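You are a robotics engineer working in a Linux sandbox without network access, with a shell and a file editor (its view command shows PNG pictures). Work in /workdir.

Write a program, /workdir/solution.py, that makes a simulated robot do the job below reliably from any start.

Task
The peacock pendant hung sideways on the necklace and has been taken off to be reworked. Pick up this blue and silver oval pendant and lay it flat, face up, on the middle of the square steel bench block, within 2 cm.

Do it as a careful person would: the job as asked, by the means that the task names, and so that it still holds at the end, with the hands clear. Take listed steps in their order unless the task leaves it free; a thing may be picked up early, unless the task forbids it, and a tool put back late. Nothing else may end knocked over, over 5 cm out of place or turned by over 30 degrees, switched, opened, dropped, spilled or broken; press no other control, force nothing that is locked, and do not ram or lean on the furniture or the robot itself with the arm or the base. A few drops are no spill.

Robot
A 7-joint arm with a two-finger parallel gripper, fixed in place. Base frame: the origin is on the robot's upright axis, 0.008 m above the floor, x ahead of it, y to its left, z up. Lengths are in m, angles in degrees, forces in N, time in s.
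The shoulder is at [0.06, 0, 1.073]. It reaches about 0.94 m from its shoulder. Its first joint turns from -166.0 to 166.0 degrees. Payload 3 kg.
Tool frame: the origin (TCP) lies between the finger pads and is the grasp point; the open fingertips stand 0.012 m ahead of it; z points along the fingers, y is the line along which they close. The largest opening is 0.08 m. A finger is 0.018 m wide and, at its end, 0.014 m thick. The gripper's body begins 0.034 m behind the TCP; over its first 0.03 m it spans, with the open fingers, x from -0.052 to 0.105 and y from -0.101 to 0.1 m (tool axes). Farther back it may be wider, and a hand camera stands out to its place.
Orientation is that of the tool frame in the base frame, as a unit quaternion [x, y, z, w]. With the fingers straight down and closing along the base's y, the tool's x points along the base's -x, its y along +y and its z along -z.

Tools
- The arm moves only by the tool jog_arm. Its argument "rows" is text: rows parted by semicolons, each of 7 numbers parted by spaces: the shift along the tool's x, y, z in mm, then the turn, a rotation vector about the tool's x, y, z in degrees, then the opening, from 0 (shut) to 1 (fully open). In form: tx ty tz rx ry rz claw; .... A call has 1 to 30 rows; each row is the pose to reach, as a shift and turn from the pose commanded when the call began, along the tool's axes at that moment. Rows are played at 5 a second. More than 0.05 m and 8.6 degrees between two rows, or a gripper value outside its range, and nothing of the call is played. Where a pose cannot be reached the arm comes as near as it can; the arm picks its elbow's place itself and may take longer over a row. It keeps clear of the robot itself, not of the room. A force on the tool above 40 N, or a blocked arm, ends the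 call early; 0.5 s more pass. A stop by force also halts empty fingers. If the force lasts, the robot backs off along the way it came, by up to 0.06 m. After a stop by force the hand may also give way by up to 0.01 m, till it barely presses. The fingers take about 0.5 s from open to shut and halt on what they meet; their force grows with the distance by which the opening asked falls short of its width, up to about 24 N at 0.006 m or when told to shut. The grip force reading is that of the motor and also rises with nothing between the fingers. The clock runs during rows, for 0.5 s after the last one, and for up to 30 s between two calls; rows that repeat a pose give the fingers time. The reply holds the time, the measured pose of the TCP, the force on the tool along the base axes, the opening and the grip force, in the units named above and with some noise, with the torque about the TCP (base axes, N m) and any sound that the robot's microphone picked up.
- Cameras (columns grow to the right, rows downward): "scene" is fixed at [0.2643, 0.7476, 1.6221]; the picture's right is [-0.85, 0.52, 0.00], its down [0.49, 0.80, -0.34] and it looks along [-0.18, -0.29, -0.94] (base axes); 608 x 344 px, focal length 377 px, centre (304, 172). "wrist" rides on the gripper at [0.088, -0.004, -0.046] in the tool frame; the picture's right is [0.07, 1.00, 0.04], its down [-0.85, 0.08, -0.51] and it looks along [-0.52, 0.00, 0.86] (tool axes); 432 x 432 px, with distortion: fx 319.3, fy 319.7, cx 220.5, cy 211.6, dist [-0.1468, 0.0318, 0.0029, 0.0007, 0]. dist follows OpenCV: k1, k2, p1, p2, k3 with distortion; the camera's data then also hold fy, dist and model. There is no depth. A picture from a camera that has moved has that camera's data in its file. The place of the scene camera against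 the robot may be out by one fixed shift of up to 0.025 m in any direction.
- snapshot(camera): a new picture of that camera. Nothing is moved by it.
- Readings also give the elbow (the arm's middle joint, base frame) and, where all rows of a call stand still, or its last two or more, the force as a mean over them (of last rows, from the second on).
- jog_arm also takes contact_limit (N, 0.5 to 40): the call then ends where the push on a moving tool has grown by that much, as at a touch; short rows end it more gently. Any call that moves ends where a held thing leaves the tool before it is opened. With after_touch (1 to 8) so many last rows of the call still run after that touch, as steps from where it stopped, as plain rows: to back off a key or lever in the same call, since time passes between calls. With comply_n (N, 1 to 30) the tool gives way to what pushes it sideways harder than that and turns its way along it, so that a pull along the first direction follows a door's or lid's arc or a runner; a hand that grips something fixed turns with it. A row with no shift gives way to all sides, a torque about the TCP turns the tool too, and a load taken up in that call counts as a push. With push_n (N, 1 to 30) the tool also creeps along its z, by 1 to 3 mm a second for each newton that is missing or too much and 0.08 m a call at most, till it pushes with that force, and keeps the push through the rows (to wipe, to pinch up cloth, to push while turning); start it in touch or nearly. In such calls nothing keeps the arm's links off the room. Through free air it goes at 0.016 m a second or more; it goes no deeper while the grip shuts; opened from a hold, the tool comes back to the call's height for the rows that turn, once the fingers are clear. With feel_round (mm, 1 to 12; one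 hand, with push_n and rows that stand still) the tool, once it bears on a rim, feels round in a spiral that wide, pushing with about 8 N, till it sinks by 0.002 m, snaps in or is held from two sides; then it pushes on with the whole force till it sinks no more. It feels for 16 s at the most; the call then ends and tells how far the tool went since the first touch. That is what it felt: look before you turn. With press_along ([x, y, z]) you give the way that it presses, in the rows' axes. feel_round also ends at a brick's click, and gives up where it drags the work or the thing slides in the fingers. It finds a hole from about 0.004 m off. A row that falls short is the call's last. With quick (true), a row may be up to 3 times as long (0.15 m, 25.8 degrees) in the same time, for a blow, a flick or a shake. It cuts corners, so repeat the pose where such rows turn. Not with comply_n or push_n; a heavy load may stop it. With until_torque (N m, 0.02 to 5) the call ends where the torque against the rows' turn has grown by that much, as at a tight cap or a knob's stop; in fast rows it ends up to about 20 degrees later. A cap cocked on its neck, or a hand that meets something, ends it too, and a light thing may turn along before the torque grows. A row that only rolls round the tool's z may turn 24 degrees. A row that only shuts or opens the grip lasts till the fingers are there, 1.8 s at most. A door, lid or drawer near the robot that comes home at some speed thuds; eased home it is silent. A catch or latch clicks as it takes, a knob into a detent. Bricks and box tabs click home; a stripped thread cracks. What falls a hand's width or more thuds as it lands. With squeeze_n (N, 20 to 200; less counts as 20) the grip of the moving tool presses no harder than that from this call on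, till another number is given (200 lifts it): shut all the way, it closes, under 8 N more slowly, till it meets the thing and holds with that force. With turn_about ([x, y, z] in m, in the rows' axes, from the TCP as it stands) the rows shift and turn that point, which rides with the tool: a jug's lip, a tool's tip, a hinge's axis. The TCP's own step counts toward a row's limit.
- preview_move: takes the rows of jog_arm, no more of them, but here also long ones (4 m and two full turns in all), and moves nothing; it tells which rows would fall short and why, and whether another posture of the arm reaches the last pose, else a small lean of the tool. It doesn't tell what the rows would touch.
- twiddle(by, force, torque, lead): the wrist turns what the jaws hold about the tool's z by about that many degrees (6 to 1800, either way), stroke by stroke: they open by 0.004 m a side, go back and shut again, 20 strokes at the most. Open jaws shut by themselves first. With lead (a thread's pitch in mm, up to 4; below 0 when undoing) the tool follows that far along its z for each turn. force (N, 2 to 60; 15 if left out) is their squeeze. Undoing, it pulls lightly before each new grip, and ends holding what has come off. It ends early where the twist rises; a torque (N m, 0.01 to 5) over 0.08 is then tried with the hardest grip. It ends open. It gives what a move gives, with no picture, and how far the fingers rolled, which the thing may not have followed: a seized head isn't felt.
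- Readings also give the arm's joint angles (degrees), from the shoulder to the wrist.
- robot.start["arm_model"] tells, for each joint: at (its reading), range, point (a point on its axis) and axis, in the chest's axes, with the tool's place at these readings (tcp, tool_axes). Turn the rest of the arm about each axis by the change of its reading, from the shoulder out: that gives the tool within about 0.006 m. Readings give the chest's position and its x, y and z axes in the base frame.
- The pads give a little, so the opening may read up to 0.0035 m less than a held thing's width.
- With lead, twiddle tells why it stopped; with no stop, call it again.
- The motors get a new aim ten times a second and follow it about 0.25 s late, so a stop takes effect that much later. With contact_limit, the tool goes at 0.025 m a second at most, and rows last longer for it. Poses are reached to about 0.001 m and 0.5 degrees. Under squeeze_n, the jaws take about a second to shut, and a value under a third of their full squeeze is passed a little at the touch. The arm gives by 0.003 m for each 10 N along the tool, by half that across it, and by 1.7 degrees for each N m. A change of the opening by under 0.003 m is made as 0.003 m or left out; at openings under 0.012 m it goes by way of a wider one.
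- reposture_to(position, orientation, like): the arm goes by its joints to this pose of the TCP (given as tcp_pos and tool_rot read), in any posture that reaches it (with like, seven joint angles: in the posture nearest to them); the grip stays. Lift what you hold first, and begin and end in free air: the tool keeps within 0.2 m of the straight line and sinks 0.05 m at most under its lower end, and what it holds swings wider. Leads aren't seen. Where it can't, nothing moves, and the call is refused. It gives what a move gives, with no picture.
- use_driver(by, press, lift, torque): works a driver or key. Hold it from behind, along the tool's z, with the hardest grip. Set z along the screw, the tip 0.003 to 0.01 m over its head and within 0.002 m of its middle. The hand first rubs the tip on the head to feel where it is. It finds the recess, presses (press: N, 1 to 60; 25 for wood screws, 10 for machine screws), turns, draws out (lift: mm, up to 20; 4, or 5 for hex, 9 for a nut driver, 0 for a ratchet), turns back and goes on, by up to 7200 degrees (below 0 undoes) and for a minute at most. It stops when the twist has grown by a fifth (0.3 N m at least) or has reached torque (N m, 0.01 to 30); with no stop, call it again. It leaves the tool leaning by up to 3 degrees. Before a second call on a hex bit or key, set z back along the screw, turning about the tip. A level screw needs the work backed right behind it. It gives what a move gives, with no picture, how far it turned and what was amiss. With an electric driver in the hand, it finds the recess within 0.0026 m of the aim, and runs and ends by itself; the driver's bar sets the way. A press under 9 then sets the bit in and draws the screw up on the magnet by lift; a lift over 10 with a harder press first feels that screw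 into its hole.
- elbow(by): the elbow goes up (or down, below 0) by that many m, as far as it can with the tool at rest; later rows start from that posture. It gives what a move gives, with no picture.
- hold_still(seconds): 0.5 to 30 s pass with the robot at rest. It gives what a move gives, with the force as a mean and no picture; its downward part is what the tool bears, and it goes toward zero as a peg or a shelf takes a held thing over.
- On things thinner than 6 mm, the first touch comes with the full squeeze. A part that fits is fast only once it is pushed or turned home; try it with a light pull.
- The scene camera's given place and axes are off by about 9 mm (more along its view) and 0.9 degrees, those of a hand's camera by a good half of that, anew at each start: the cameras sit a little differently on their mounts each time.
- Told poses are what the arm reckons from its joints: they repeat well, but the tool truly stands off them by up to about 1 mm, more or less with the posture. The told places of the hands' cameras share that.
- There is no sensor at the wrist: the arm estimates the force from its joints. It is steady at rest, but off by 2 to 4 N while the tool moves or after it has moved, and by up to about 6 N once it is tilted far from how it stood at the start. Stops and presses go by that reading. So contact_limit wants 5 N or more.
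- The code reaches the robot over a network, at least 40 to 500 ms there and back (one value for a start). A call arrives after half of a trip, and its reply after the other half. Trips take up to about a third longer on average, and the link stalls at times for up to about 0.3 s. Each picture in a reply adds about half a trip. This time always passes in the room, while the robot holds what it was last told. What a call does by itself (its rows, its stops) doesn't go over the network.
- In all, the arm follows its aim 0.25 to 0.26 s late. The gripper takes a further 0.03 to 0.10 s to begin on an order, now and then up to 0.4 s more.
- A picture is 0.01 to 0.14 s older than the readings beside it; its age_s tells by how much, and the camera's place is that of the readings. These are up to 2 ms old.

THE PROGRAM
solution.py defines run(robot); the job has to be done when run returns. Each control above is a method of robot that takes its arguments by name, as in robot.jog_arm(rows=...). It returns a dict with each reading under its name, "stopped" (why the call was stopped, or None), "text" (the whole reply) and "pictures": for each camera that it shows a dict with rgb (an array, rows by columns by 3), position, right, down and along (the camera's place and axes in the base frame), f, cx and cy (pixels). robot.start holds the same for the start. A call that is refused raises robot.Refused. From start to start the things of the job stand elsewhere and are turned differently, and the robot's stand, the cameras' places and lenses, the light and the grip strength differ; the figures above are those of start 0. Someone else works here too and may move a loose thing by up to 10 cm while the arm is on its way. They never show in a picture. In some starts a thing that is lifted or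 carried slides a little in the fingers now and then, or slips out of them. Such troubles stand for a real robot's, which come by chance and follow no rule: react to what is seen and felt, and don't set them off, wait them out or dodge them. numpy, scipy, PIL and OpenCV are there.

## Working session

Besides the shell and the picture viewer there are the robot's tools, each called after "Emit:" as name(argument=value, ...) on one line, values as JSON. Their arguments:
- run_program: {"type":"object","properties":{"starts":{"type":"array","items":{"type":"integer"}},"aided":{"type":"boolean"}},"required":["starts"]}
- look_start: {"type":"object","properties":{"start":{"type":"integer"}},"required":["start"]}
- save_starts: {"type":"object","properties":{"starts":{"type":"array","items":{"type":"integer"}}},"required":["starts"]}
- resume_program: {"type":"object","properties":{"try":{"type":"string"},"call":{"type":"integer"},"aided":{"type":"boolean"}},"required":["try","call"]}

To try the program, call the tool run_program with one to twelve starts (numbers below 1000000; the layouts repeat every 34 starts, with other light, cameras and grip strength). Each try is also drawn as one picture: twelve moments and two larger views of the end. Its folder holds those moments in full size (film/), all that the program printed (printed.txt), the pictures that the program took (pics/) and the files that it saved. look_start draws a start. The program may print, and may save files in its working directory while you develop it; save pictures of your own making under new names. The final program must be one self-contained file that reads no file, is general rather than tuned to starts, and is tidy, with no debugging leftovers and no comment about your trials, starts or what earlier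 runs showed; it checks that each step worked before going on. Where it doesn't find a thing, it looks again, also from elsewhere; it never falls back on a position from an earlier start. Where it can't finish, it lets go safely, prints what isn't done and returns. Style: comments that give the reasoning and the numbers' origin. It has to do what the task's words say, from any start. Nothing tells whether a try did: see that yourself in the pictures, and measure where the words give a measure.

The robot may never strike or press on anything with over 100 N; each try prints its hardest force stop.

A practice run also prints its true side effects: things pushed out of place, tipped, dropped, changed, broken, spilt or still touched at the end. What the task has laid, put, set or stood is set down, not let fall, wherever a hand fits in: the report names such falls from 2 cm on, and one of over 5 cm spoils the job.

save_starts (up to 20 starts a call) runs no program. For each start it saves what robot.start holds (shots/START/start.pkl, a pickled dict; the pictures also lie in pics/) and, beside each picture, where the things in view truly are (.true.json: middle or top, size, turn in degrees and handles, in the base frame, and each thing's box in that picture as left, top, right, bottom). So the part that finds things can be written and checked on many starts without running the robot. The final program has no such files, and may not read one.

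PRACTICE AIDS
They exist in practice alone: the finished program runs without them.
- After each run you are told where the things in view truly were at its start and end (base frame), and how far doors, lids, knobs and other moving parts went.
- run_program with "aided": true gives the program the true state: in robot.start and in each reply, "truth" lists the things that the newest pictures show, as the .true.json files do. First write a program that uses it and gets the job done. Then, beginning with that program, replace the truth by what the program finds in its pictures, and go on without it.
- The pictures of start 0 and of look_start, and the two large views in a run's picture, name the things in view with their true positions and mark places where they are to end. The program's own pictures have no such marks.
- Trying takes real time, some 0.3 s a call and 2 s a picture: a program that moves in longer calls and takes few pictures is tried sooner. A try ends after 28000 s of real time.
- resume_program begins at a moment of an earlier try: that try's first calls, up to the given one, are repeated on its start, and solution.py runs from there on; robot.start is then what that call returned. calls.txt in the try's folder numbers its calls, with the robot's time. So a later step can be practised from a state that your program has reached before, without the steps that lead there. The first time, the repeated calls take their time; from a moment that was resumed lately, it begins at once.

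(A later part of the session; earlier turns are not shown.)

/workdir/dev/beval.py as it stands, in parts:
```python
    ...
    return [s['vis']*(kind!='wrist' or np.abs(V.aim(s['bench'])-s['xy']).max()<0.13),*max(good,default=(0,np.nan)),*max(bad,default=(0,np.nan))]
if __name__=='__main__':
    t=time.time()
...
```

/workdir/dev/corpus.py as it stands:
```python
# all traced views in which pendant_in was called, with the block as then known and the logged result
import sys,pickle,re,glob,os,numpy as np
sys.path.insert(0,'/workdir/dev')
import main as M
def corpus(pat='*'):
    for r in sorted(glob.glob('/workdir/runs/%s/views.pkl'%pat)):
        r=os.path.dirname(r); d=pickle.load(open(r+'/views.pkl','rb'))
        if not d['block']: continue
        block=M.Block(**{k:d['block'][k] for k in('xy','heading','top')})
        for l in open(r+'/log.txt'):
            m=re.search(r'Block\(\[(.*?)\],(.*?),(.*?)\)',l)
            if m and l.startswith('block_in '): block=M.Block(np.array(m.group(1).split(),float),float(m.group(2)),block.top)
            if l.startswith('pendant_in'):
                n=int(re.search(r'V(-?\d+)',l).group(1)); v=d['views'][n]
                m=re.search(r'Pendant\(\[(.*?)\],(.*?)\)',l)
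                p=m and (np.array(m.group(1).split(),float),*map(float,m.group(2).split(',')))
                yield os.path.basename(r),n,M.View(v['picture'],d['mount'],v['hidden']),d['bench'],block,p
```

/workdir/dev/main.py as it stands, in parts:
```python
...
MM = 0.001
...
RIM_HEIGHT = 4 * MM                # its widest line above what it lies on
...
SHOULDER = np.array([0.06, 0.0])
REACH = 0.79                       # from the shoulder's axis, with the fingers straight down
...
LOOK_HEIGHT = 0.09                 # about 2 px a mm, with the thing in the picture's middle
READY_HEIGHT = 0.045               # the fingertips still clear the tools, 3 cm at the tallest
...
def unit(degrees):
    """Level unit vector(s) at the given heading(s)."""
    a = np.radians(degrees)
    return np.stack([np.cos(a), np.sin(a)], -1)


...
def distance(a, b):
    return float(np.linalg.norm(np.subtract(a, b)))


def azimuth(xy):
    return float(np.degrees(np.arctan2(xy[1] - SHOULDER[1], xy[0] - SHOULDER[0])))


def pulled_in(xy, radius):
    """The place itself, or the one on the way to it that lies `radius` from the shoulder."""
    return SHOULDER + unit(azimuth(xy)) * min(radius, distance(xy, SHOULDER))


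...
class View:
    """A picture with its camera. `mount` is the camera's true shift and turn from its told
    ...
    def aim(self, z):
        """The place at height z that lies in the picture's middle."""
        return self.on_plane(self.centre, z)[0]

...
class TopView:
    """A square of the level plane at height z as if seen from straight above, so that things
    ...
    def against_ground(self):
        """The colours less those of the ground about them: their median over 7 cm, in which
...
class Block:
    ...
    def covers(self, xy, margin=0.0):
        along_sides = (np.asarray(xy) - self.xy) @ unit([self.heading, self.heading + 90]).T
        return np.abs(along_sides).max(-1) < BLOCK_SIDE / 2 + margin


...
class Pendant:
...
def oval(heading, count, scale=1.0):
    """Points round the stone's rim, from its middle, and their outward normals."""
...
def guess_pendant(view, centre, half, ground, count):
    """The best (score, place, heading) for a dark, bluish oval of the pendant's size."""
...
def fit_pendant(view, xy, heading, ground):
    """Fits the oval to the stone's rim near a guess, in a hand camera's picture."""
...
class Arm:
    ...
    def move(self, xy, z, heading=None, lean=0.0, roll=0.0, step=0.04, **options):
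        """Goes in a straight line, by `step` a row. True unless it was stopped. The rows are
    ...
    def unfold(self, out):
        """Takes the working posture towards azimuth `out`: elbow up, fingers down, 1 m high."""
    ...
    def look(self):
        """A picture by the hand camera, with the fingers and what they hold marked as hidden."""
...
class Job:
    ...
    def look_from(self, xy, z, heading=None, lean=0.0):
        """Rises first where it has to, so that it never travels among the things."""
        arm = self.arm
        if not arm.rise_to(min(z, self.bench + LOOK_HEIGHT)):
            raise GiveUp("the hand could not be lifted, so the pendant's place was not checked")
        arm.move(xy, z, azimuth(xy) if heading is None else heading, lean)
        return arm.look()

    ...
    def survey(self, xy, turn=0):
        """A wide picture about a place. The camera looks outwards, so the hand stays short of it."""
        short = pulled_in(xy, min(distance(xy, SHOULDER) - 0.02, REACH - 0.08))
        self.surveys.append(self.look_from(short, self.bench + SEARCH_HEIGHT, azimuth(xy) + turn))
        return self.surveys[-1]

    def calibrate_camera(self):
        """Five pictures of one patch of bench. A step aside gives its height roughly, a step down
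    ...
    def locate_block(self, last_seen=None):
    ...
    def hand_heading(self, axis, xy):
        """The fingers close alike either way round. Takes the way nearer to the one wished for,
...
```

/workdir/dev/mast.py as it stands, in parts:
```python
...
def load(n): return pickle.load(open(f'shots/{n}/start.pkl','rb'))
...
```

```bash
cd /workdir && cat > dev/x_beads.py <<'E'


# ---- experiment: pictures of everything that might be taken for the pendant (no touching)
def _do(self):
    arm=self.arm
    arm.unfold(azimuth(self.scene.aim(self.bench)))
    self.calibrate_camera()
    self.locate_block()
    c=azimuth(self.block.xy)
    cands=[]
    for az,r in ((c-38,0.78),(c-28,0.70),(c-14,0.78)):
        v=self.survey(SHOULDER+r*unit(az))
        for s,xy,h in guess_pendant(v,v.aim(self.bench),0.2,self.bench,4):
            p=fit_pendant(v,xy,h,self.bench)
            if distance(p.xy,SHOULDER)<REACH+0.06 and azimuth(p.xy)<c-22 and all(distance(p.xy,q.xy)>0.02 for q in cands): cands.append(p)
    cands.sort(key=lambda p:-(p.outline+min(p.blue,.3)))
    for p in cands[:2]:
        h=self.hand_heading(p.heading,p.xy)
        self.look_from(pulled_in(p.xy,REACH-0.02),self.bench+LOOK_HEIGHT,h)
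        arm.opening=0.036
        arm.move(pulled_in(p.xy,REACH-0.01),self.bench+READY_HEIGHT,h,step=0.02); arm.look()
        self.look_from(pulled_in(p.xy,REACH-0.03),self.bench+LOOK_HEIGHT+0.05,self.hand_heading(p.heading+90,p.xy))
Job.do=_do
E
cat dev/main.py dev/x_beads.py dev/trace.py > solution.py; grep -h "pick_up" -B1 runs/0[3-6]*/log.txt | grep -B1 "pick_up.*True" | grep -o "w0.0[0-9]*" | cut -c1-6 | sort | uniq -c
```

```text
      3 w0.007
      1 w0.008
      4 w0.009
     12 w0.010
      1 w0.012
      1 w0.018
     15 w0.019
    203 w0.020
     19 w0.021
      5 w0.022
      1 w0.024
      1 w0.032
      2 w0.034
      3 w0.035
      1 w0.036
```

Emit:
run_program(starts=[541,451,515,517,518,519,521,526,528,512,530,539], aided=true)

```text
start 541: the program ran to its end; ended at 54 s after 35 calls; force stops 0; side effects: none; picture: runs/066_start541/film.png
truly, at the start (base frame, m): peacock pendant middle [0.153, 0.642, 0.756], turned -115.0 degrees; bench block face top [0.367, 0.647, 0.77], turned -49.0 degrees; steel bench block middle [0.367, 0.647, 0.76], turned -43.0 degrees; copper disc middle [0.313, 0.717, 0.751], turned -28.0 degrees; turquoise bead middle [0.46, 0.588, 0.755], turned 6.0 degrees; copper disc middle [0.373, 0.736, 0.751], turned -37.0 degrees
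truly, at the end (base frame, m): peacock pendant middle [0.153, 0.642, 0.756], turned -115.0 degrees; bench block face top [0.367, 0.647, 0.77], turned -49.0 degrees; chain-nose pliers middle [0.65, 0.295, 0.755], turned -84.0 degrees; chain-nose pliers handle middle [0.685, 0.307, 0.755], turned to -0.0 degrees (shut 17.0, open 0.0); stone bead link middle [0.743, 0.297, 0.755], turned 135.0 degrees; stone bead link middle [0.764, 0.275, 0.755], turned -45.0 degrees; round pendant blank middle [0.779, 0.199, 0.752], turned -45.0 degrees; wire-wrapped silk bead middle [0.746, 0.329, 0.756], turned -83.0 degrees; wire-wrapped silk bead middle [0.795, 0.268, 0.756], turned -46.0 degrees; stone bead link middle [0.73, 0.372, 0.755], turned 52.0 degrees; stone bead link middle [0.821, 0.26, 0.755], turned -141.0 degrees; lobster clasp middle [0.792, 0.317, 0.752], turned 12.0 degrees; lobster clasp middle [0.788, 0.326, 0.752], turned -154.0 degrees; small clear bag middle [0.8, 0.333, 0.752]; wire-wrapped silk bead middle [0.847, 0.269, 0.756], turned 5.0 degrees; wire-wrapped silk bead middle [0.771, 0.39, 0.756], turned -34.0 degrees
truly, parts that move: flat-nose pliers handle turns from 17 (shut) to 0 (open) degrees: -0 at the start, -0 to -0 on the way, -0 at the end; caliper slide slides from 0 (shut) to 100 (open) mm: 22 at the start, 22 to 22 on the way, 22 at the end; bead box lid turns from 0 (shut) to 105 (open) degrees: 105 at the start, 105 to 105 on the way, 105 at the end; chain-nose pliers handle turns from 17 (shut) to 0 (open) degrees: -0 at the start, -0 to -0 on the way, -0 at the end; clasp gate turns from 0 (shut) to 42 (open) degrees: -0 at the start, -0 to -0 on the way, -0 at the end; oval jump ring end turns from 0 (shut) to 35 (open) degrees: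 -0 at the start, -0 to -0 on the way, -0 at the end; jump ring end turns from 0 (shut) to 35 (open) degrees: -0 at the start, -0 to -0 on the way, -0 at the end; jump ring end turns from 0 (shut) to 35 (open) degrees: 0 at the start, 0 to 0 on the way, 0 at the end
Done: the pendant lies face up on the middle of the bench block.

start 451: the program ran to its end; ended at 46 s after 35 calls; force stops 0; side effects: none; picture: runs/066_start451/film.png
truly, at the start (base frame, m): peacock pendant middle [0.115, 0.653, 0.771], turned -123.0 degrees; bench block face top [0.419, 0.686, 0.784], turned -49.0 degrees
truly, at the end (base frame, m): peacock pendant middle [0.115, 0.653, 0.771], turned -123.0 degrees; bench block face top [0.419, 0.686, 0.784], turned -49.0 degrees; chain-nose pliers middle [0.663, 0.385, 0.77], turned -33.0 degrees; chain-nose pliers handle middle [0.676, 0.422, 0.77], turned to -0.0 degrees (shut 17.0, open 0.0); flat-nose pliers middle [0.592, 0.551, 0.769], turned -29.0 degrees; wire-wrapped silk bead middle [0.76, 0.345, 0.77], turned -87.0 degrees; flat-nose pliers handle middle [0.601, 0.584, 0.769], turned to -0.0 degrees (shut 17.0, open 0.0); stone bead link middle [0.658, 0.6, 0.773], turned -24.0 degrees; stone bead link middle [0.667, 0.614, 0.773], turned -49.0 degrees; round pendant blank middle [0.787, 0.214, 0.766], turned -49.0 degrees; turquoise bead middle [0.693, 0.624, 0.774], turned 154.0 degrees; tiger eye bead middle [0.652, 0.652, 0.775], turned 107.0 degrees; bead organiser box middle [0.663, 0.653, 0.779], turned -34.0 degrees; tiger eye bead middle [0.627, 0.671, 0.775], turned 13.0 degrees; turquoise bead middle [0.69, 0.647, 0.774], turned 107.0 degrees; tiger eye bead middle [0.649, 0.674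, 0.775], turned 60.0 degrees
truly, parts that move: flat-nose pliers handle turns from 17 (shut) to 0 (open) degrees: -0 at the start, -0 to -0 on the way, -0 at the end; chain-nose pliers handle turns from 17 (shut) to 0 (open) degrees: -0 at the start, -0 to -0 on the way, -0 at the end; oval jump ring end turns from 0 (shut) to 35 (open) degrees: -0 at the start, -0 to -0 on the way, -0 at the end; clasp gate turns from 0 (shut) to 42 (open) degrees: -0 at the start, -0 to -0 on the way, -0 at the end; jump ring end turns from 0 (shut) to 35 (open) degrees: -0 at the start, -0 to -0 on the way, -0 at the end; jump ring end turns from 0 (shut) to 35 (open) degrees: 0 at the start, 0 to 0 on the way, 0 at the end; jump ring end turns from 0 (shut) to 35 (open) degrees: -0 at the start, -0 to -0 on the way, -0 at the end; clasp gate turns from 0 (shut) to 42 (open) degrees: -0 at the start, -0 to -0 on the way, -0 at the end
Done: the pendant lies face up on the middle of the bench block.

start 515: the program ran to its end; ended at 58 s after 35 calls; force stops 0; side effects: none; picture: runs/066_start515/film.png
truly, at the start (base frame, m): peacock pendant middle [0.06, 0.604, 0.762], turned -99.0 degrees; bench block face top [0.259, 0.69, 0.775], turned -45.0 degrees; chain-nose pliers middle [0.513, 0.4, 0.76], turned -47.0 degrees; chain-nose pliers handle middle [0.533, 0.429, 0.761], turned to -0.0 degrees (shut 17.0, open 0.0); flat-nose pliers middle [0.452, 0.565, 0.76], turned 17.0 degrees; flat-nose pliers handle middle [0.434, 0.596, 0.761], turned to -0.0 degrees (shut 17.0, open 0.0); stone bead link middle [0.652, 0.38, 0.76], turned 140.0 degrees; wire-wrapped silk bead middle [0.652, 0.412, 0.761], turned -78.0 degrees; stone bead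 link middle [0.676, 0.361, 0.76], turned -40.0 degrees; stone bead link middle [0.671, 0.454, 0.76], turned 89.0 degrees; stone bead link middle [0.498, 0.673, 0.764], turned -39.0 degrees; wire-wrapped silk bead middle [0.706, 0.356, 0.761], turned -41.0 degrees; steel bench block middle [0.259, 0.69, 0.766], turned -39.0 degrees; round pendant blank middle [0.697, 0.286, 0.757], turned -40.0 degrees; small clear bag middle [0.705, 0.421, 0.757]
truly, at the end (base frame, m): peacock pendant middle [0.06, 0.604, 0.762], turned -99.0 degrees; bench block face top [0.259, 0.69, 0.775], turned -45.0 degrees; stone bead link middle [0.652, 0.38, 0.76], turned 140.0 degrees; stone bead link middle [0.676, 0.361, 0.76], turned -40.0 degrees; round pendant blank middle [0.697, 0.286, 0.757], turned -40.0 degrees; wire-wrapped silk bead middle [0.706, 0.356, 0.761], turned -41.0 degrees; wire-wrapped silk bead middle [0.652, 0.412, 0.761], turned -78.0 degrees; chain-nose pliers handle middle [0.533, 0.429, 0.761], turned to -0.0 degrees (shut 17.0, open 0.0); chain-nose pliers middle [0.513, 0.4, 0.76], turned -47.0 degrees; stone bead link middle [0.734, 0.351, 0.76], turned -136.0 degrees; lobster clasp middle [0.699, 0.405, 0.758], turned 18.0 degrees; lobster clasp middle [0.694, 0.414, 0.758], turned -148.0 degrees; small clear bag middle [0.705, 0.421, 0.757]; stone bead link middle [0.671, 0.454, 0.76], turned 89.0 degrees; wire-wrapped silk bead middle [0.758, 0.362, 0.761], turned 11.0 degrees; wire-wrapped silk bead middle [0.701, 0.502, 0.761], turned -59.0 degrees
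truly, parts that move: chain-nose pliers handle turns from 17 (shut) to 0 (open) degrees: -0 at the start, -0 to -0 on the way, -0 at the end; flat-nose pliers handle turns from 17 (shut) to 0 (open) degrees: -0 at the start, -0 to -0 on the way, -0 at the end; caliper slide slides from 0 (shut) to 100 (open) mm: 22 at the start, 22 to 22 on the way, 22 at the end; bead box lid turns from 0 (shut) to 105 (open) degrees: 105 at the start, 105 to 105 on the way, 105 at the end; bead box catch turns from 0 (shut) to 30 (open) degrees: -0 at the start, -0 to -0 on the way, -0 at the end; white task lamp switch turns from 0 (shut) to 60 (open) degrees: 60 at the start, 60 to 60 on the way, 60 at the end; jump ring end turns from 0 (shut) to 35 (open) degrees: 0 at the start, 0 to 0 on the way, 0 at the end; oval jump ring end turns from 0 (shut) to 35 (open) degrees: 0 at the start, 0 to 0 on the way, 0 at the end
Done: the pendant lies face up on the middle of the bench block.

start 517: the program ran to its end; ended at 60 s after 35 calls; force stops 0; side effects: none; picture: runs/066_start517/film.png
truly, at the start (base frame, m): peacock pendant middle [0.321, 0.624, 0.775], turned 43.0 degrees; bench block face top [0.485, 0.621, 0.788], turned -34.0 degrees
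truly, at the end (base frame, m): peacock pendant middle [0.321, 0.624, 0.775], turned 43.0 degrees; bench block face top [0.485, 0.621, 0.788], turned -34.0 degrees; chain-nose pliers middle [0.691, 0.257, 0.774], turned -1.0 degrees; chain-nose pliers handle middle [0.682, 0.295, 0.774], turned to -0.0 degrees (shut 17.0, open 0.0); stone bead link middle [0.819, 0.232, 0.773], turned 129.0 degrees; round pendant blank middle [0.845, 0.132, 0.77], turned -51.0 degrees; stone bead link middle [0.838, 0.209, 0.773], turned -51.0 degrees; wire-wrapped silk bead middle [0.825, 0.264, 0.774], turned -89.0 degrees; stone bead link middle [0.814, 0.294, 0.773], turned 50.0 degrees; wire-wrapped silk bead middle [0.868, 0.199, 0.775], turned -52.0 degrees; lobster clasp middle [0.87, 0.248, 0.771], turned 6.0 degrees; lobster clasp middle [0.867, 0.257, 0.771], turned -160.0 degrees; stone bead link middle [0.893, 0.188, 0.773], turned -147.0 degrees; small clear bag middle [0.879, 0.263, 0.77]; wire-wrapped silk bead middle [0.857, 0.322, 0.774], turned -40.0 degrees; wire-wrapped silk bead middle [0.919, 0.194, 0.775], turned 0.0 degrees
truly, parts that move: caliper slide slides from 0 (shut) to 100 (open) mm: 22 at the start, 22 to 22 on the way, 22 at the end; flat-nose pliers handle turns from 17 (shut) to 0 (open) degrees: -0 at the start, -0 to -0 on the way, -0 at the end; chain-nose pliers handle turns from 17 (shut) to 0 (open) degrees: -0 at the start, -0 to -0 on the way, -0 at the end; oval jump ring end turns from 0 (shut) to 35 (open) degrees: 0 at the start, 0 to 0 on the way, 0 at the end; jump ring end turns from 0 (shut) to 35 (open) degrees: 0 at the start, 0 to 0 on the way, 0 at the end; oval jump ring end turns from 0 (shut) to 35 (open) degrees: -0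 at the start, -0 to -0 on the way, -0 at the end; jump ring end turns from 0 (shut) to 35 (open) degrees: -0 at the start, -0 to -0 on the way, -0 at the end; jump ring end turns from 0 (shut) to 35 (open) degrees: 0 at the start, 0 to 0 on the way, 0 at the end
Done: the pendant lies face up on the middle of the bench block.

start 518: the program ran to its end; ended at 53 s after 35 calls; force stops 0; side effects: none; picture: runs/066_start518/film.png
truly, at the start (base frame, m): peacock pendant middle [0.071, 0.612, 0.761], turned -64.0 degrees; bench block face top [0.269, 0.713, 0.774], turned -35.0 degrees; copper disc middle [0.2, 0.674, 0.756], turned -2.0 degrees; steel bench block middle [0.269, 0.713, 0.765], turned -29.0 degrees; flat-nose pliers middle [0.452, 0.535, 0.76], turned 2.0 degrees; carnelian bead middle [0.344, 0.709, 0.759], turned -49.0 degrees; turquoise bead middle [0.395, 0.661, 0.759], turned 35.0 degrees; flat-nose pliers handle middle [0.443, 0.57, 0.76], turned to -0.0 degrees (shut 17.0, open 0.0); copper disc middle [0.305, 0.781, 0.756], turned -26.0 degrees
truly, at the end (base frame, m): peacock pendant middle [0.071, 0.612, 0.761], turned -64.0 degrees; bench block face top [0.269, 0.713, 0.774], turned -35.0 degrees; stone bead link middle [0.685, 0.403, 0.76], turned 141.0 degrees; round pendant blank middle [0.73, 0.31, 0.757], turned -40.0 degrees; stone bead link middle [0.708, 0.384, 0.76], turned -40.0 degrees; wire-wrapped silk bead middle [0.684, 0.435, 0.761], turned -78.0 degrees; chain-nose pliers middle [0.596, 0.456, 0.76], turned -55.0 degrees; wire-wrapped silk bead middle [0.739, 0.38, 0.761], turned -40.0 degrees; stone bead link middle [0.651, 0.467, 0.76], turned 138.0 degrees; chain-nose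 pliers handle middle [0.621, 0.484, 0.76], turned to -0.0 degrees (shut 17.0, open 0.0); stone bead link middle [0.766, 0.375, 0.76], turned -135.0 degrees; lobster clasp middle [0.731, 0.429, 0.757], turned 18.0 degrees; lobster clasp middle [0.726, 0.437, 0.757], turned -148.0 degrees; small clear bag middle [0.737, 0.445, 0.757]; wire-wrapped silk bead middle [0.79, 0.386, 0.761], turned 11.0 degrees; wire-wrapped silk bead middle [0.689, 0.543, 0.76], turned 19.0 degrees
truly, parts that move: flat-nose pliers handle turns from 17 (shut) to 0 (open) degrees: -0 at the start, -0 to -0 on the way, -0 at the end; bead box lid turns from 0 (shut) to 105 (open) degrees: 105 at the start, 105 to 105 on the way, 105 at the end; caliper slide slides from 0 (shut) to 100 (open) mm: 22 at the start, 22 to 22 on the way, 22 at the end; chain-nose pliers handle turns from 17 (shut) to 0 (open) degrees: -0 at the start, -0 to -0 on the way, -0 at the end; clasp gate turns from 0 (shut) to 42 (open) degrees: -0 at the start, -0 to -0 on the way, -0 at the end; oval jump ring end turns from 0 (shut) to 35 (open) degrees: 0 at the start, 0 to 0 on the way, 0 at the end; jump ring end turns from 0 (shut) to 35 (open) degrees: -0 at the start, -0 to -0 on the way, -0 at the end; clasp gate turns from 0 (shut) to 42 (open) degrees: -0 at the start, -0 to -0 on the way, -0 at the end
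Done: the pendant lies face up on the middle of the bench block.

start 519: the program ran to its end; ended at 54 s after 35 calls; force stops 0; side effects: none; picture: runs/066_start519/film.png
truly, at the start (base frame, m): peacock pendant middle [0.115, 0.652, 0.771], turned -123.0 degrees; bench block face top [0.419, 0.686, 0.784], turned -49.0 degrees
truly, at the end (base frame, m): peacock pendant middle [0.115, 0.652, 0.771], turned -123.0 degrees; bench block face top [0.419, 0.686, 0.784], turned -49.0 degrees; round pendant blank middle [0.787, 0.214, 0.766], turned -49.0 degrees; stone bead link middle [0.756, 0.313, 0.769], turned 132.0 degrees; stone bead link middle [0.776, 0.291, 0.769], turned -49.0 degrees; wire-wrapped silk bead middle [0.806, 0.282, 0.77], turned -49.0 degrees; chain-nose pliers middle [0.663, 0.385, 0.77], turned -33.0 degrees; wire-wrapped silk bead middle [0.76, 0.345, 0.77], turned -87.0 degrees; stone bead link middle [0.832, 0.272, 0.769], turned -144.0 degrees; stone bead link middle [0.756, 0.38, 0.769], turned 103.0 degrees; lobster clasp middle [0.806, 0.331, 0.767], turned 9.0 degrees; lobster clasp middle [0.803, 0.34, 0.767], turned -157.0 degrees; chain-nose pliers handle middle [0.677, 0.422, 0.77], turned to -0.0 degrees (shut 17.0, open 0.0); small clear bag middle [0.815, 0.346, 0.766]; wire-wrapped silk bead middle [0.795, 0.435, 0.77], turned -47.0 degrees; flat-nose pliers middle [0.592, 0.55, 0.769], turned -29.0 degrees
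truly, parts that move: flat-nose pliers handle turns from 17 (shut) to 0 (open) degrees: -0 at the start, -0 to -0 on the way, -0 at the end; chain-nose pliers handle turns from 17 (shut) to 0 (open) degrees: -0 at the start, -0 to -0 on the way, -0 at the end; bead box lid turns from 0 (shut) to 105 (open) degrees: 105 at the start, 105 to 105 on the way, 105 at the end; caliper slide slides from 0 (shut) to 100 (open) mm: 22 at the start, 22 to 22 on the way, 22 at the end; white task lamp switch turns from 0 (shut) to 60 (open) degrees: 60 at the start, 60 to 60 on the way, 60 at the end; jump ring end turns from 0 (shut) to 35 (open) degrees: 0 at the start, 0 to 0 on the way, 0 at the end; oval jump ring end turns from 0 (shut) to 35 (open) degrees: 0 at the start, 0 to 0 on the way, 0 at the end; oval jump ring end turns from 0 (shut) to 35 (open) degrees: -0 at the start, -0 to -0 on the way, -0 at the end
Done: the pendant lies face up on the middle of the bench block.

start 521: the program ran to its end; ended at 56 s after 35 calls; force stops 0; side effects: none; picture: runs/066_start521/film.png
truly, at the start (base frame, m): peacock pendant middle [0.221, 0.686, 0.762], turned -147.0 degrees; bench block face top [0.467, 0.651, 0.775], turned -62.0 degrees; copper disc middle [0.368, 0.649, 0.757], turned -56.0 degrees; steel bench block middle [0.467, 0.651, 0.766], turned -56.0 degrees; flat-nose pliers middle [0.559, 0.473, 0.761], turned -5.0 degrees; flat-nose pliers handle middle [0.554, 0.511, 0.761], turned to -0.0 degrees (shut 17.0, open 0.0); turquoise bead middle [0.528, 0.593, 0.76], turned -40.0 degrees
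truly, at the end (base frame, m): peacock pendant middle [0.221, 0.686, 0.762], turned -147.0 degrees; bench block face top [0.467, 0.651, 0.775], turned -62.0 degrees; wire-wrapped silk bead middle [0.811, 0.288, 0.761], turned -89.0 degrees; chain-nose pliers middle [0.757, 0.331, 0.76], turned -93.0 degrees; chain-nose pliers handle middle [0.791, 0.337, 0.76], turned to -0.0 degrees (shut 17.0, open 0.0); stone bead link middle [0.817, 0.313, 0.76], turned 83.0 degrees; wire-wrapped silk bead middle [0.843, 0.346, 0.761], turned -41.0 degrees; flat-nose pliers middle [0.559, 0.473, 0.761], turned -5.0 degrees; flat-nose pliers handle middle [0.554, 0.511, 0.761], turned to -0.0 degrees (shut 17.0, open 0.0)
truly, parts that move: flat-nose pliers handle turns from 17 (shut) to 0 (open) degrees: -0 at the start, -0 to -0 on the way, -0 at the end; caliper slide slides from 0 (shut) to 100 (open) mm: 22 at the start, 22 to 22 on the way, 22 at the end; chain-nose pliers handle turns from 17 (shut) to 0 (open) degrees: -0 at the start, -0 to -0 on the way, -0 at the end; oval jump ring end turns from 0 (shut) to 35 (open) degrees: -0 at the start, -0 to -0 on the way, 0 at the end; jump ring end turns from 0 (shut) to 35 (open) degrees: -0 at the start, -0 to -0 on the way, -0 at the end; jump ring end turns from 0 (shut) to 35 (open) degrees: 0 at the start, 0 to 0 on the way, 0 at the end; jump ring end turns from 0 (shut) to 35 (open) degrees: -0 at the start, -0 to -0 on the way, -0 at the end; jump ring end turns from 0 (shut) to 35 (open) degrees: 0 at the start, 0 to 0 on the way, 0 at the end
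Done: the pendant lies face up on the middle of the bench block.

start 526: the program ran to its end; ended at 51 s after 35 calls; force stops 0; side effects: none; picture: runs/066_start526/film.png
truly, at the start (base frame, m): peacock pendant middle [0.394, 0.417, 0.769], turned -180.0 degrees; bench block face top [0.266, 0.711, 0.782], turned -47.0 degrees; chain-nose pliers middle [0.562, 0.487, 0.768], turned -50.0 degrees; round pendant blank middle [0.721, 0.321, 0.764], turned -39.0 degrees; stone bead link middle [0.675, 0.415, 0.767], turned 141.0 degrees; stone bead link middle [0.698, 0.395, 0.767], turned -39.0 degrees; stone bead link middle [0.652, 0.459, 0.767], turned 98.0 degrees; wire-wrapped silk bead middle [0.674, 0.447, 0.768], turned -77.0 degrees; chain-nose pliers handle middle [0.585, 0.518, 0.768], turned to -0.0 degrees (shut 17.0, open 0.0)
truly, at the end (base frame, m): peacock pendant middle [0.394, 0.417, 0.769], turned -180.0 degrees; bench block face top [0.266, 0.711, 0.782], turned -47.0 degrees; chain-nose pliers middle [0.562, 0.487, 0.768], turned -50.0 degrees; chain-nose pliers handle middle [0.585, 0.518, 0.768], turned to -0.0 degrees (shut 17.0, open 0.0); flat-nose pliers middle [0.387, 0.608, 0.768], turned 36.0 degrees; wire-wrapped silk bead middle [0.69, 0.559, 0.768], turned -84.0 degrees; flat-nose pliers handle middle [0.359, 0.633, 0.768], turned to -0.0 degrees (shut 17.0, open 0.0); bead organiser box middle [0.54, 0.764, 0.777], turned -5.0 degrees; bead box catch middle [0.546, 0.827, 0.921], turned to -0.0 degrees (shut 0.0, open 30.0); steel bench block middle [0.266, 0.711, 0.773], turned -41.0 degrees; bead box lid middle [0.547, 0.834, 0.855], turned to 93.4 degrees (shut 0.0, open 105.0)
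truly, parts that move: chain-nose pliers handle turns from 17 (shut) to 0 (open) degrees: -0 at the start, -0 to -0 on the way, -0 at the end; flat-nose pliers handle turns from 17 (shut) to 0 (open) degrees: -0 at the start, -0 to -0 on the way, -0 at the end; bead box catch turns from 0 (shut) to 30 (open) degrees: -0 at the start, -0 to -0 on the way, -0 at the end; bead box lid turns from 0 (shut) to 105 (open) degrees: 93.4 at the start, 93.4 to 93.4 on the way, 93.4 at the end; caliper slide slides from 0 (shut) to 100 (open) mm: 22 at the start, 22 to 22 on the way, 22 at the end; jump ring end turns from 0 (shut) to 35 (open) degrees: 0 at the start, 0 to 0 on the way, 0 at the end; jump ring end turns from 0 (shut) to 35 (open) degrees: -0 at the start, -0 to -0 on the way, -0 at the end; clasp gate turns from 0 (shut) to 42 (open) degrees: -0 at the start, -0 to -0 on the way, -0 at the end
Done: the pendant lies face up on the middle of the bench block.

start 528: the program ran to its end; ended at 55 s after 35 calls; force stops 0; side effects: none; picture: runs/066_start528/film.png
truly, at the start (base frame, m): peacock pendant middle [0.301, 0.417, 0.758], turned -54.0 degrees; bench block face top [0.311, 0.696, 0.771], turned -21.0 degrees; chain-nose pliers middle [0.589, 0.411, 0.757], turned -20.0 degrees; chain-nose pliers handle middle [0.594, 0.447, 0.757], turned to -0.0 degrees (shut 17.0, open 0.0); round pendant blank middle [0.738, 0.283, 0.753], turned 139.0 degrees; stone bead link middle [0.695, 0.378, 0.757], turned 139.0 degrees; stone bead link middle [0.718, 0.358, 0.757], turned -41.0 degrees; wire-wrapped silk bead middle [0.695, 0.41, 0.758], turned -79.0 degrees; wire-wrapped silk bead middle [0.748, 0.353, 0.758], turned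 -42.0 degrees; stone bead link middle [0.775, 0.347, 0.757], turned -137.0 degrees; lobster clasp middle [0.742, 0.402, 0.754], turned 16.0 degrees; lobster clasp middle [0.737, 0.411, 0.754], turned -150.0 degrees; small clear bag middle [0.748, 0.418, 0.754]
truly, at the end (base frame, m): peacock pendant middle [0.301, 0.417, 0.758], turned -54.0 degrees; bench block face top [0.311, 0.696, 0.771], turned -21.0 degrees; chain-nose pliers middle [0.589, 0.411, 0.757], turned -20.0 degrees; stone bead link middle [0.695, 0.378, 0.757], turned 139.0 degrees; round pendant blank middle [0.738, 0.283, 0.753], turned 139.0 degrees; stone bead link middle [0.718, 0.358, 0.757], turned -41.0 degrees; wire-wrapped silk bead middle [0.695, 0.41, 0.758], turned -79.0 degrees; stone bead link middle [0.666, 0.427, 0.757], turned 103.0 degrees; chain-nose pliers handle middle [0.594, 0.447, 0.757], turned to -0.0 degrees (shut 17.0, open 0.0); wire-wrapped silk bead middle [0.748, 0.353, 0.758], turned -42.0 degrees; stone bead link middle [0.775, 0.347, 0.757], turned -137.0 degrees; lobster clasp middle [0.742, 0.402, 0.754], turned 16.0 degrees; lobster clasp middle [0.737, 0.411, 0.754], turned -150.0 degrees; small clear bag middle [0.748, 0.418, 0.754]; wire-wrapped silk bead middle [0.8, 0.358, 0.758], turned 10.0 degrees; wire-wrapped silk bead middle [0.761, 0.464, 0.757], turned -26.0 degrees
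truly, parts that move: chain-nose pliers handle turns from 17 (shut) to 0 (open) degrees: -0 at the start, -0 to -0 on the way, -0 at the end; flat-nose pliers handle turns from 17 (shut) to 0 (open) degrees: -0 at the start, -0 to -0 on the way, -0 at the end; bead box catch turns from 0 (shut) to 30 (open) degrees: -0 at the start, -0 to -0 on the way, -0 at the end; bead box lid turns from 0 (shut) to 105 (open) degrees: 92.7 at the start, 92.7 to 92.7 on the way, 92.7 at the end; caliper slide slides from 0 (shut) to 100 (open) mm: 22 at the start, 22 to 22 on the way, 22 at the end; round-nose pliers handle turns from 17 (shut) to 0 (open) degrees: -0 at the start, -0 to -0 on the way, -0 at the end; clasp gate turns from 0 (shut) to 42 (open) degrees: -0 at the start, -0 to -0 on the way, -0 at the end; oval jump ring end turns from 0 (shut) to 35 (open) degrees: 0 at the start, 0 to 0 on the way, 0 at the end
Done: the pendant lies face up on the middle of the bench block.

start 512: the program ran to its end; ended at 49 s after 35 calls; force stops 0; side effects: none; picture: runs/066_start512/film.png
truly, at the start (base frame, m): peacock pendant middle [0.164, 0.454, 0.766], turned -142.0 degrees; bench block face top [0.314, 0.704, 0.779], turned -56.0 degrees; steel bench block middle [0.314, 0.704, 0.77], turned -50.0 degrees; flat-nose pliers handle middle [0.454, 0.53, 0.765], turned to -0.0 degrees (shut 17.0, open 0.0); flat-nose pliers middle [0.488, 0.534, 0.765], turned 84.0 degrees; copper disc middle [0.224, 0.769, 0.761], turned -67.0 degrees
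truly, at the end (base frame, m): peacock pendant middle [0.164, 0.454, 0.766], turned -142.0 degrees; bench block face top [0.314, 0.704, 0.779], turned -56.0 degrees; round pendant blank middle [0.726, 0.265, 0.762], turned 136.0 degrees; stone bead link middle [0.687, 0.362, 0.765], turned 136.0 degrees; stone bead link middle [0.71, 0.341, 0.765], turned -44.0 degrees; wire-wrapped silk bead middle [0.74, 0.335, 0.766], turned -45.0 degrees; wire-wrapped silk bead middle [0.689, 0.394, 0.766], turned -82.0 degrees; stone bead link middle [0.767, 0.327, 0.765], turned -139.0 degrees; lobster clasp middle [0.736, 0.384, 0.762], turned 14.0 degrees; lobster clasp middle [0.732, 0.393, 0.762], turned -152.0 degrees; chain-nose pliers middle [0.566, 0.43, 0.765], turned -61.0 degrees; chain-nose pliers handle middle [0.592, 0.454, 0.765], turned to -0.0 degrees (shut 17.0, open 0.0); small clear bag middle [0.743, 0.4, 0.762]; stone bead link middle [0.688, 0.455, 0.765], turned 107.0 degrees; wire-wrapped silk bead middle [0.75, 0.466, 0.765], turned 12.0 degrees; flat-nose pliers middle [0.488, 0.534, 0.765], turned 84.0 degrees
truly, parts that move: flat-nose pliers handle turns from 17 (shut) to 0 (open) degrees: -0 at the start, -0 to -0 on the way, -0 at the end; chain-nose pliers handle turns from 17 (shut) to 0 (open) degrees: -0 at the start, -0 to -0 on the way, -0 at the end; caliper slide slides from 0 (shut) to 100 (open) mm: 22 at the start, 22 to 22 on the way, 22 at the end; bead box lid turns from 0 (shut) to 105 (open) degrees: 105 at the start, 105 to 105 on the way, 105 at the end; jump ring end turns from 0 (shut) to 35 (open) degrees: 0 at the start, 0 to 0 on the way, 0 at the end; clasp gate turns from 0 (shut) to 42 (open) degrees: -0 at the start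, -0 to -0 on the way, -0 at the end; oval jump ring end turns from 0 (shut) to 35 (open) degrees: -0 at the start, -0 to -0 on the way, -0 at the end; jump ring end turns from 0 (shut) to 35 (open) degrees: -0 at the start, -0 to -0 on the way, -0 at the end
Done: the pendant lies face up on the middle of the bench block.

start 530: the program ran to its end; ended at 53 s after 35 calls; force stops 0; side effects: none; picture: runs/066_start530/film.png
truly, at the start (base frame, m): peacock pendant middle [0.137, 0.526, 0.762], turned -57.0 degrees; bench block face top [0.254, 0.708, 0.776], turned -34.0 degrees; turquoise bead middle [0.313, 0.595, 0.761], turned 54.0 degrees; copper disc middle [0.136, 0.751, 0.757], turned -71.0 degrees; steel bench block middle [0.254, 0.708, 0.766], turned -28.0 degrees; carnelian bead middle [0.316, 0.68, 0.761], turned -94.0 degrees; copper disc middle [0.171, 0.778, 0.757], turned -24.0 degrees; copper disc middle [0.195, 0.77, 0.757], turned -37.0 degrees; flat-nose pliers handle middle [0.401, 0.592, 0.761], turned to -0.0 degrees (shut 17.0, open 0.0); flat-nose pliers middle [0.432, 0.575, 0.761], turned 50.0 degrees
truly, at the end (base frame, m): peacock pendant middle [0.137, 0.526, 0.762], turned -57.0 degrees; bench block face top [0.254, 0.708, 0.776], turned -34.0 degrees; stone bead link middle [0.67, 0.34, 0.761], turned 128.0 degrees; stone bead link middle [0.612, 0.413, 0.761], turned 91.0 degrees; round pendant blank middle [0.693, 0.31, 0.758], turned -39.0 degrees; stone bead link middle [0.67, 0.384, 0.761], turned -39.0 degrees; wire-wrapped silk bead middle [0.701, 0.38, 0.762], turned -40.0 degrees; wire-wrapped silk bead middle [0.646, 0.435, 0.762], turned -77.0 degrees; stone bead link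 middle [0.728, 0.375, 0.761], turned -135.0 degrees; lobster clasp middle [0.693, 0.429, 0.758], turned 18.0 degrees; lobster clasp middle [0.688, 0.437, 0.758], turned -148.0 degrees; small clear bag middle [0.699, 0.445, 0.758]; wire-wrapped silk bead middle [0.752, 0.386, 0.762], turned 11.0 degrees; chain-nose pliers middle [0.517, 0.486, 0.761], turned -46.0 degrees; chain-nose pliers handle middle [0.536, 0.514, 0.761], turned to -0.0 degrees (shut 17.0, open 0.0); wire-wrapped silk bead middle [0.696, 0.528, 0.762], turned 24.0 degrees
truly, parts that move: flat-nose pliers handle turns from 17 (shut) to 0 (open) degrees: -0 at the start, -0 to -0 on the way, -0 at the end; caliper slide slides from 0 (shut) to 100 (open) mm: 22 at the start, 22 to 22 on the way, 22 at the end; chain-nose pliers handle turns from 17 (shut) to 0 (open) degrees: -0 at the start, -0 to -0 on the way, -0 at the end; bead box lid turns from 0 (shut) to 105 (open) degrees: 105 at the start, 105 to 105 on the way, 105 at the end; oval jump ring end turns from 0 (shut) to 35 (open) degrees: -0 at the start, -0 to -0 on the way, -0 at the end; oval jump ring end turns from 0 (shut) to 35 (open) degrees: 0 at the start, 0 to 0 on the way, 0 at the end; clasp gate turns from 0 (shut) to 42 (open) degrees: -0 at the start, -0 to -0 on the way, -0 at the end; jump ring end turns from 0 (shut) to 35 (open) degrees: -0 at the start, -0 to -0 on the way, -0 at the end
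Done: the pendant lies face up on the middle of the bench block.

start 539: the program ran to its end; ended at 47 s after 35 calls; force stops 0; side effects: none; picture: runs/066_start539/film.png
truly, at the start (base frame, m): peacock pendant middle [0.559, 0.33, 0.771], turned 56.0 degrees; bench block face top [0.432, 0.632, 0.785], turned -57.0 degrees; stone bead link middle [0.745, 0.209, 0.77], turned 156.0 degrees; round pendant blank middle [0.816, 0.162, 0.767], turned -48.0 degrees
truly, at the end (base frame, m): peacock pendant middle [0.559, 0.33, 0.771], turned 56.0 degrees; bench block face top [0.432, 0.632, 0.785], turned -57.0 degrees; stone bead link middle [0.745, 0.209, 0.77], turned 156.0 degrees; stone bead link middle [0.805, 0.239, 0.77], turned -48.0 degrees; round pendant blank middle [0.816, 0.162, 0.767], turned -48.0 degrees; wire-wrapped silk bead middle [0.789, 0.293, 0.771], turned -86.0 degrees; chain-nose pliers handle middle [0.712, 0.361, 0.77], turned to -0.0 degrees (shut 17.0, open 0.0); chain-nose pliers middle [0.677, 0.356, 0.77], turned -95.0 degrees; wire-wrapped silk bead middle [0.835, 0.23, 0.771], turned -49.0 degrees; lobster clasp middle [0.835, 0.28, 0.767], turned 10.0 degrees; lobster clasp middle [0.831, 0.289, 0.767], turned -157.0 degrees; stone bead link middle [0.861, 0.221, 0.77], turned -144.0 degrees; stone bead link middle [0.758, 0.372, 0.77], turned 99.0 degrees; small clear bag middle [0.843, 0.295, 0.767]; wire-wrapped silk bead middle [0.887, 0.229, 0.771], turned 3.0 degrees; flat-nose pliers middle [0.555, 0.45, 0.77], turned 16.0 degrees
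truly, parts that move: flat-nose pliers handle turns from 17 (shut) to 0 (open) degrees: -0 at the start, -0 to -0 on the way, -0 at the end; caliper slide slides from 0 (shut) to 100 (open) mm: 22 at the start, 22 to 22 on the way, 22 at the end; chain-nose pliers handle turns from 17 (shut) to 0 (open) degrees: -0 at the start, -0 to -0 on the way, -0 at the end; oval jump ring end turns from 0 (shut) to 35 (open) degrees: -0 at the start, -0 to -0 on the way, -0 at the end; oval jump ring end turns from 0 (shut) to 35 (open) degrees: 0 at the start, 0 to 0 on the way, 0 at the end; jump ring end turns from 0 (shut) to 35 (open) degrees: 0 at the start, 0 to 0 on the way, 0 at the end; jump ring end turns from 0 (shut) to 35 (open) degrees: -0 at the start, -0 to -0 on the way, -0 at the end; clasp gate turns from 0 (shut) to 42 (open) degrees: -0 at the start, -0 to -0 on the way, -0 at the end
Done: the pendant lies face up on the middle of the bench block.
```

```bash
cd /workdir && cp dev/main.py solution.py && cat > dev/pset.py <<'E'
# every oval fit that is nearly plausible, with a crop of its top view
import sys; sys.path.insert(0,'/workdir/dev')
import pickle,glob,re,os,numpy as np,cv2
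cv2.setNumThreads(1)
from main import *
from corpus import corpus
part=int(sys.argv[1]); out=[]
def add(name,n,V,p,kind):
    top=TopView(V,p.xy,45*MM,0.5*MM,p.ground+RIM_HEIGHT)
    c=top.against_ground()[35:-35,35:-35]
    out.append(dict(name=name,n=n,kind=kind,p=p.__dict__,rel=np.float16(c),raw=np.uint8(np.clip(np.exp(top.colour[35:-35,35:-35])-4,0,255)),seen=top.seen[35:-35,35:-35],cam=V.origin-np.r_[p.xy,p.ground]))
def others(name,n,V,bench,block,skip=None):
    for _,xy,h in guess_pendant(V,V.aim(bench),0.2 if V.origin[2]-bench>0.2 else 0.12,bench,4):
        if block.covers(xy) or (skip is not None and distance(xy,skip)<0.03): continue
        p=fit_pendant(V,xy,h,bench)
        if p.outline+min(p.blue,.1)>0.3: add(name,n,V,p,'other')
if part==0:
    for name,n,V,bench,block,p in corpus('0[2-6]*'):
        if p and len(p)==6:
            if p[3]>0: add(name,n,V,fit_pendant(V,p[0],p[2],p[1]),'true')
            else: add(name,n,V,Pendant(p[0],p[1],p[2]),'edge')
else:
    for r in sorted(glob.glob('runs/066*/views.pkl')):
        d=pickle.load(open(r,'rb')); block=Block(**d['block'])
        for n,v in enumerate(d['views']):
            others(r.split('/')[1],n,View(v['picture'],d['mount'],v['hidden']),d['bench'],block)
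    import json
    for f in sorted(glob.glob('runs/065_start541/pics/*_wrist.png'))[7:17]:
        pic=json.load(open(f[:-3]+'json')); pic['rgb']=cv2.imread(f)[...,::-1].copy()
        d=pickle.load(open('runs/066_start541/views.pkl','rb'))
        others('065_start541',int(f.split('/')[-1][:3]),View(pic,d['mount']),d['bench'],Block(**d['block']))
pickle.dump(out,open(f'dev/pset{part}.pkl','wb')); print(part,len(out))
E
sed -i "s/block=M.Block(\*\*{k:d\['block'\]\[k\] for k in('xy','heading','top')})/block=M.Block(score=1,**{k:d['block'][k] for k in('xy','heading','top')})/; s/float(m.group(2)),block.top)/float(m.group(2)),block.top,1)/" dev/corpus.py
export OMP_NUM_THREADS=1; (time python dev/pset.py 0) & (time python dev/pset.py 1); wait
```

```text
1 283
0 1429
real	0m35.361s
user	0m34.658s
sys	0m0.318s

real	0m51.523s
user	0m49.585s
sys	0m1.192s
```

```bash
cd /workdir && cat > dev/pview.py <<'E'
import sys; sys.path.insert(0,'/workdir/dev')
import pickle,numpy as np,cv2
from main import *
S=pickle.load(open('/workdir/dev/pset0.pkl','rb'))+pickle.load(open('/workdir/dev/pset1.pkl','rb'))
t=(np.arange(111)-55)*0.5*MM; OFF=np.stack(np.meshgrid(t,t),-1)
def sheet(items,labels,out='/tmp/s.png',cols=12,masks=None):
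    ims=[]
    for i,(s,l) in enumerate(zip(items,labels)):
        im=s['raw'][...,::-1].astype(float); im=np.uint8(255*np.clip(im/np.percentile(im,98),0,1)**0.75)
        im=cv2.resize(im,None,fx=1.5,fy=1.5)
        pts=(oval(s['p']['heading'],40)[0]/(0.5*MM)+55)*1.5
        for q in pts: cv2.circle(im,tuple(map(int,q)),0,(0,255,0),-1)
        if masks is not None:
            cs,_=cv2.findContours(cv2.resize(np.uint8(masks[i]),im.shape[1::-1],interpolation=cv2.INTER_NEAREST),cv2.RETR_LIST,cv2.CHAIN_APPROX_NONE); cv2.drawContours(im,cs,-1,(0,0,255),1)
        cv2.putText(im,l,(2,12),0,0.4,(0,0,0),3);cv2.putText(im,l,(2,12),0,0.4,(0,255,255),1)
        n=s['name'].replace('_start',':')+':%d'%s['n']; cv2.putText(im,n,(2,162),0,0.4,(0,0,0),3); cv2.putText(im,n,(2,162),0,0.4,(255,255,255),1)
        ims.append(im)
    while len(ims)%cols: ims.append(np.zeros_like(ims[0]))
    cv2.imwrite(out,np.vstack([np.hstack(ims[i:i+cols]) for i in range(0,len(ims),cols)]))
def pl(s): return s['p']['outline']+min(s['p']['blue'],.1)
if __name__=='__main__':
    O=sorted([s for s in S if s['kind']=='other'],key=lambda s:-pl(s))[:48]
    T=sorted([s for s in S if s['kind']=='true'],key=pl)[:48]
    sheet(O+T,['o%.2f b%.2f h%.0f'%(s['p']['outline'],s['p']['blue'],s['cam'][2]*100) for s in O+T])
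E
python dev/pview.py
```

```text
(no output)
```

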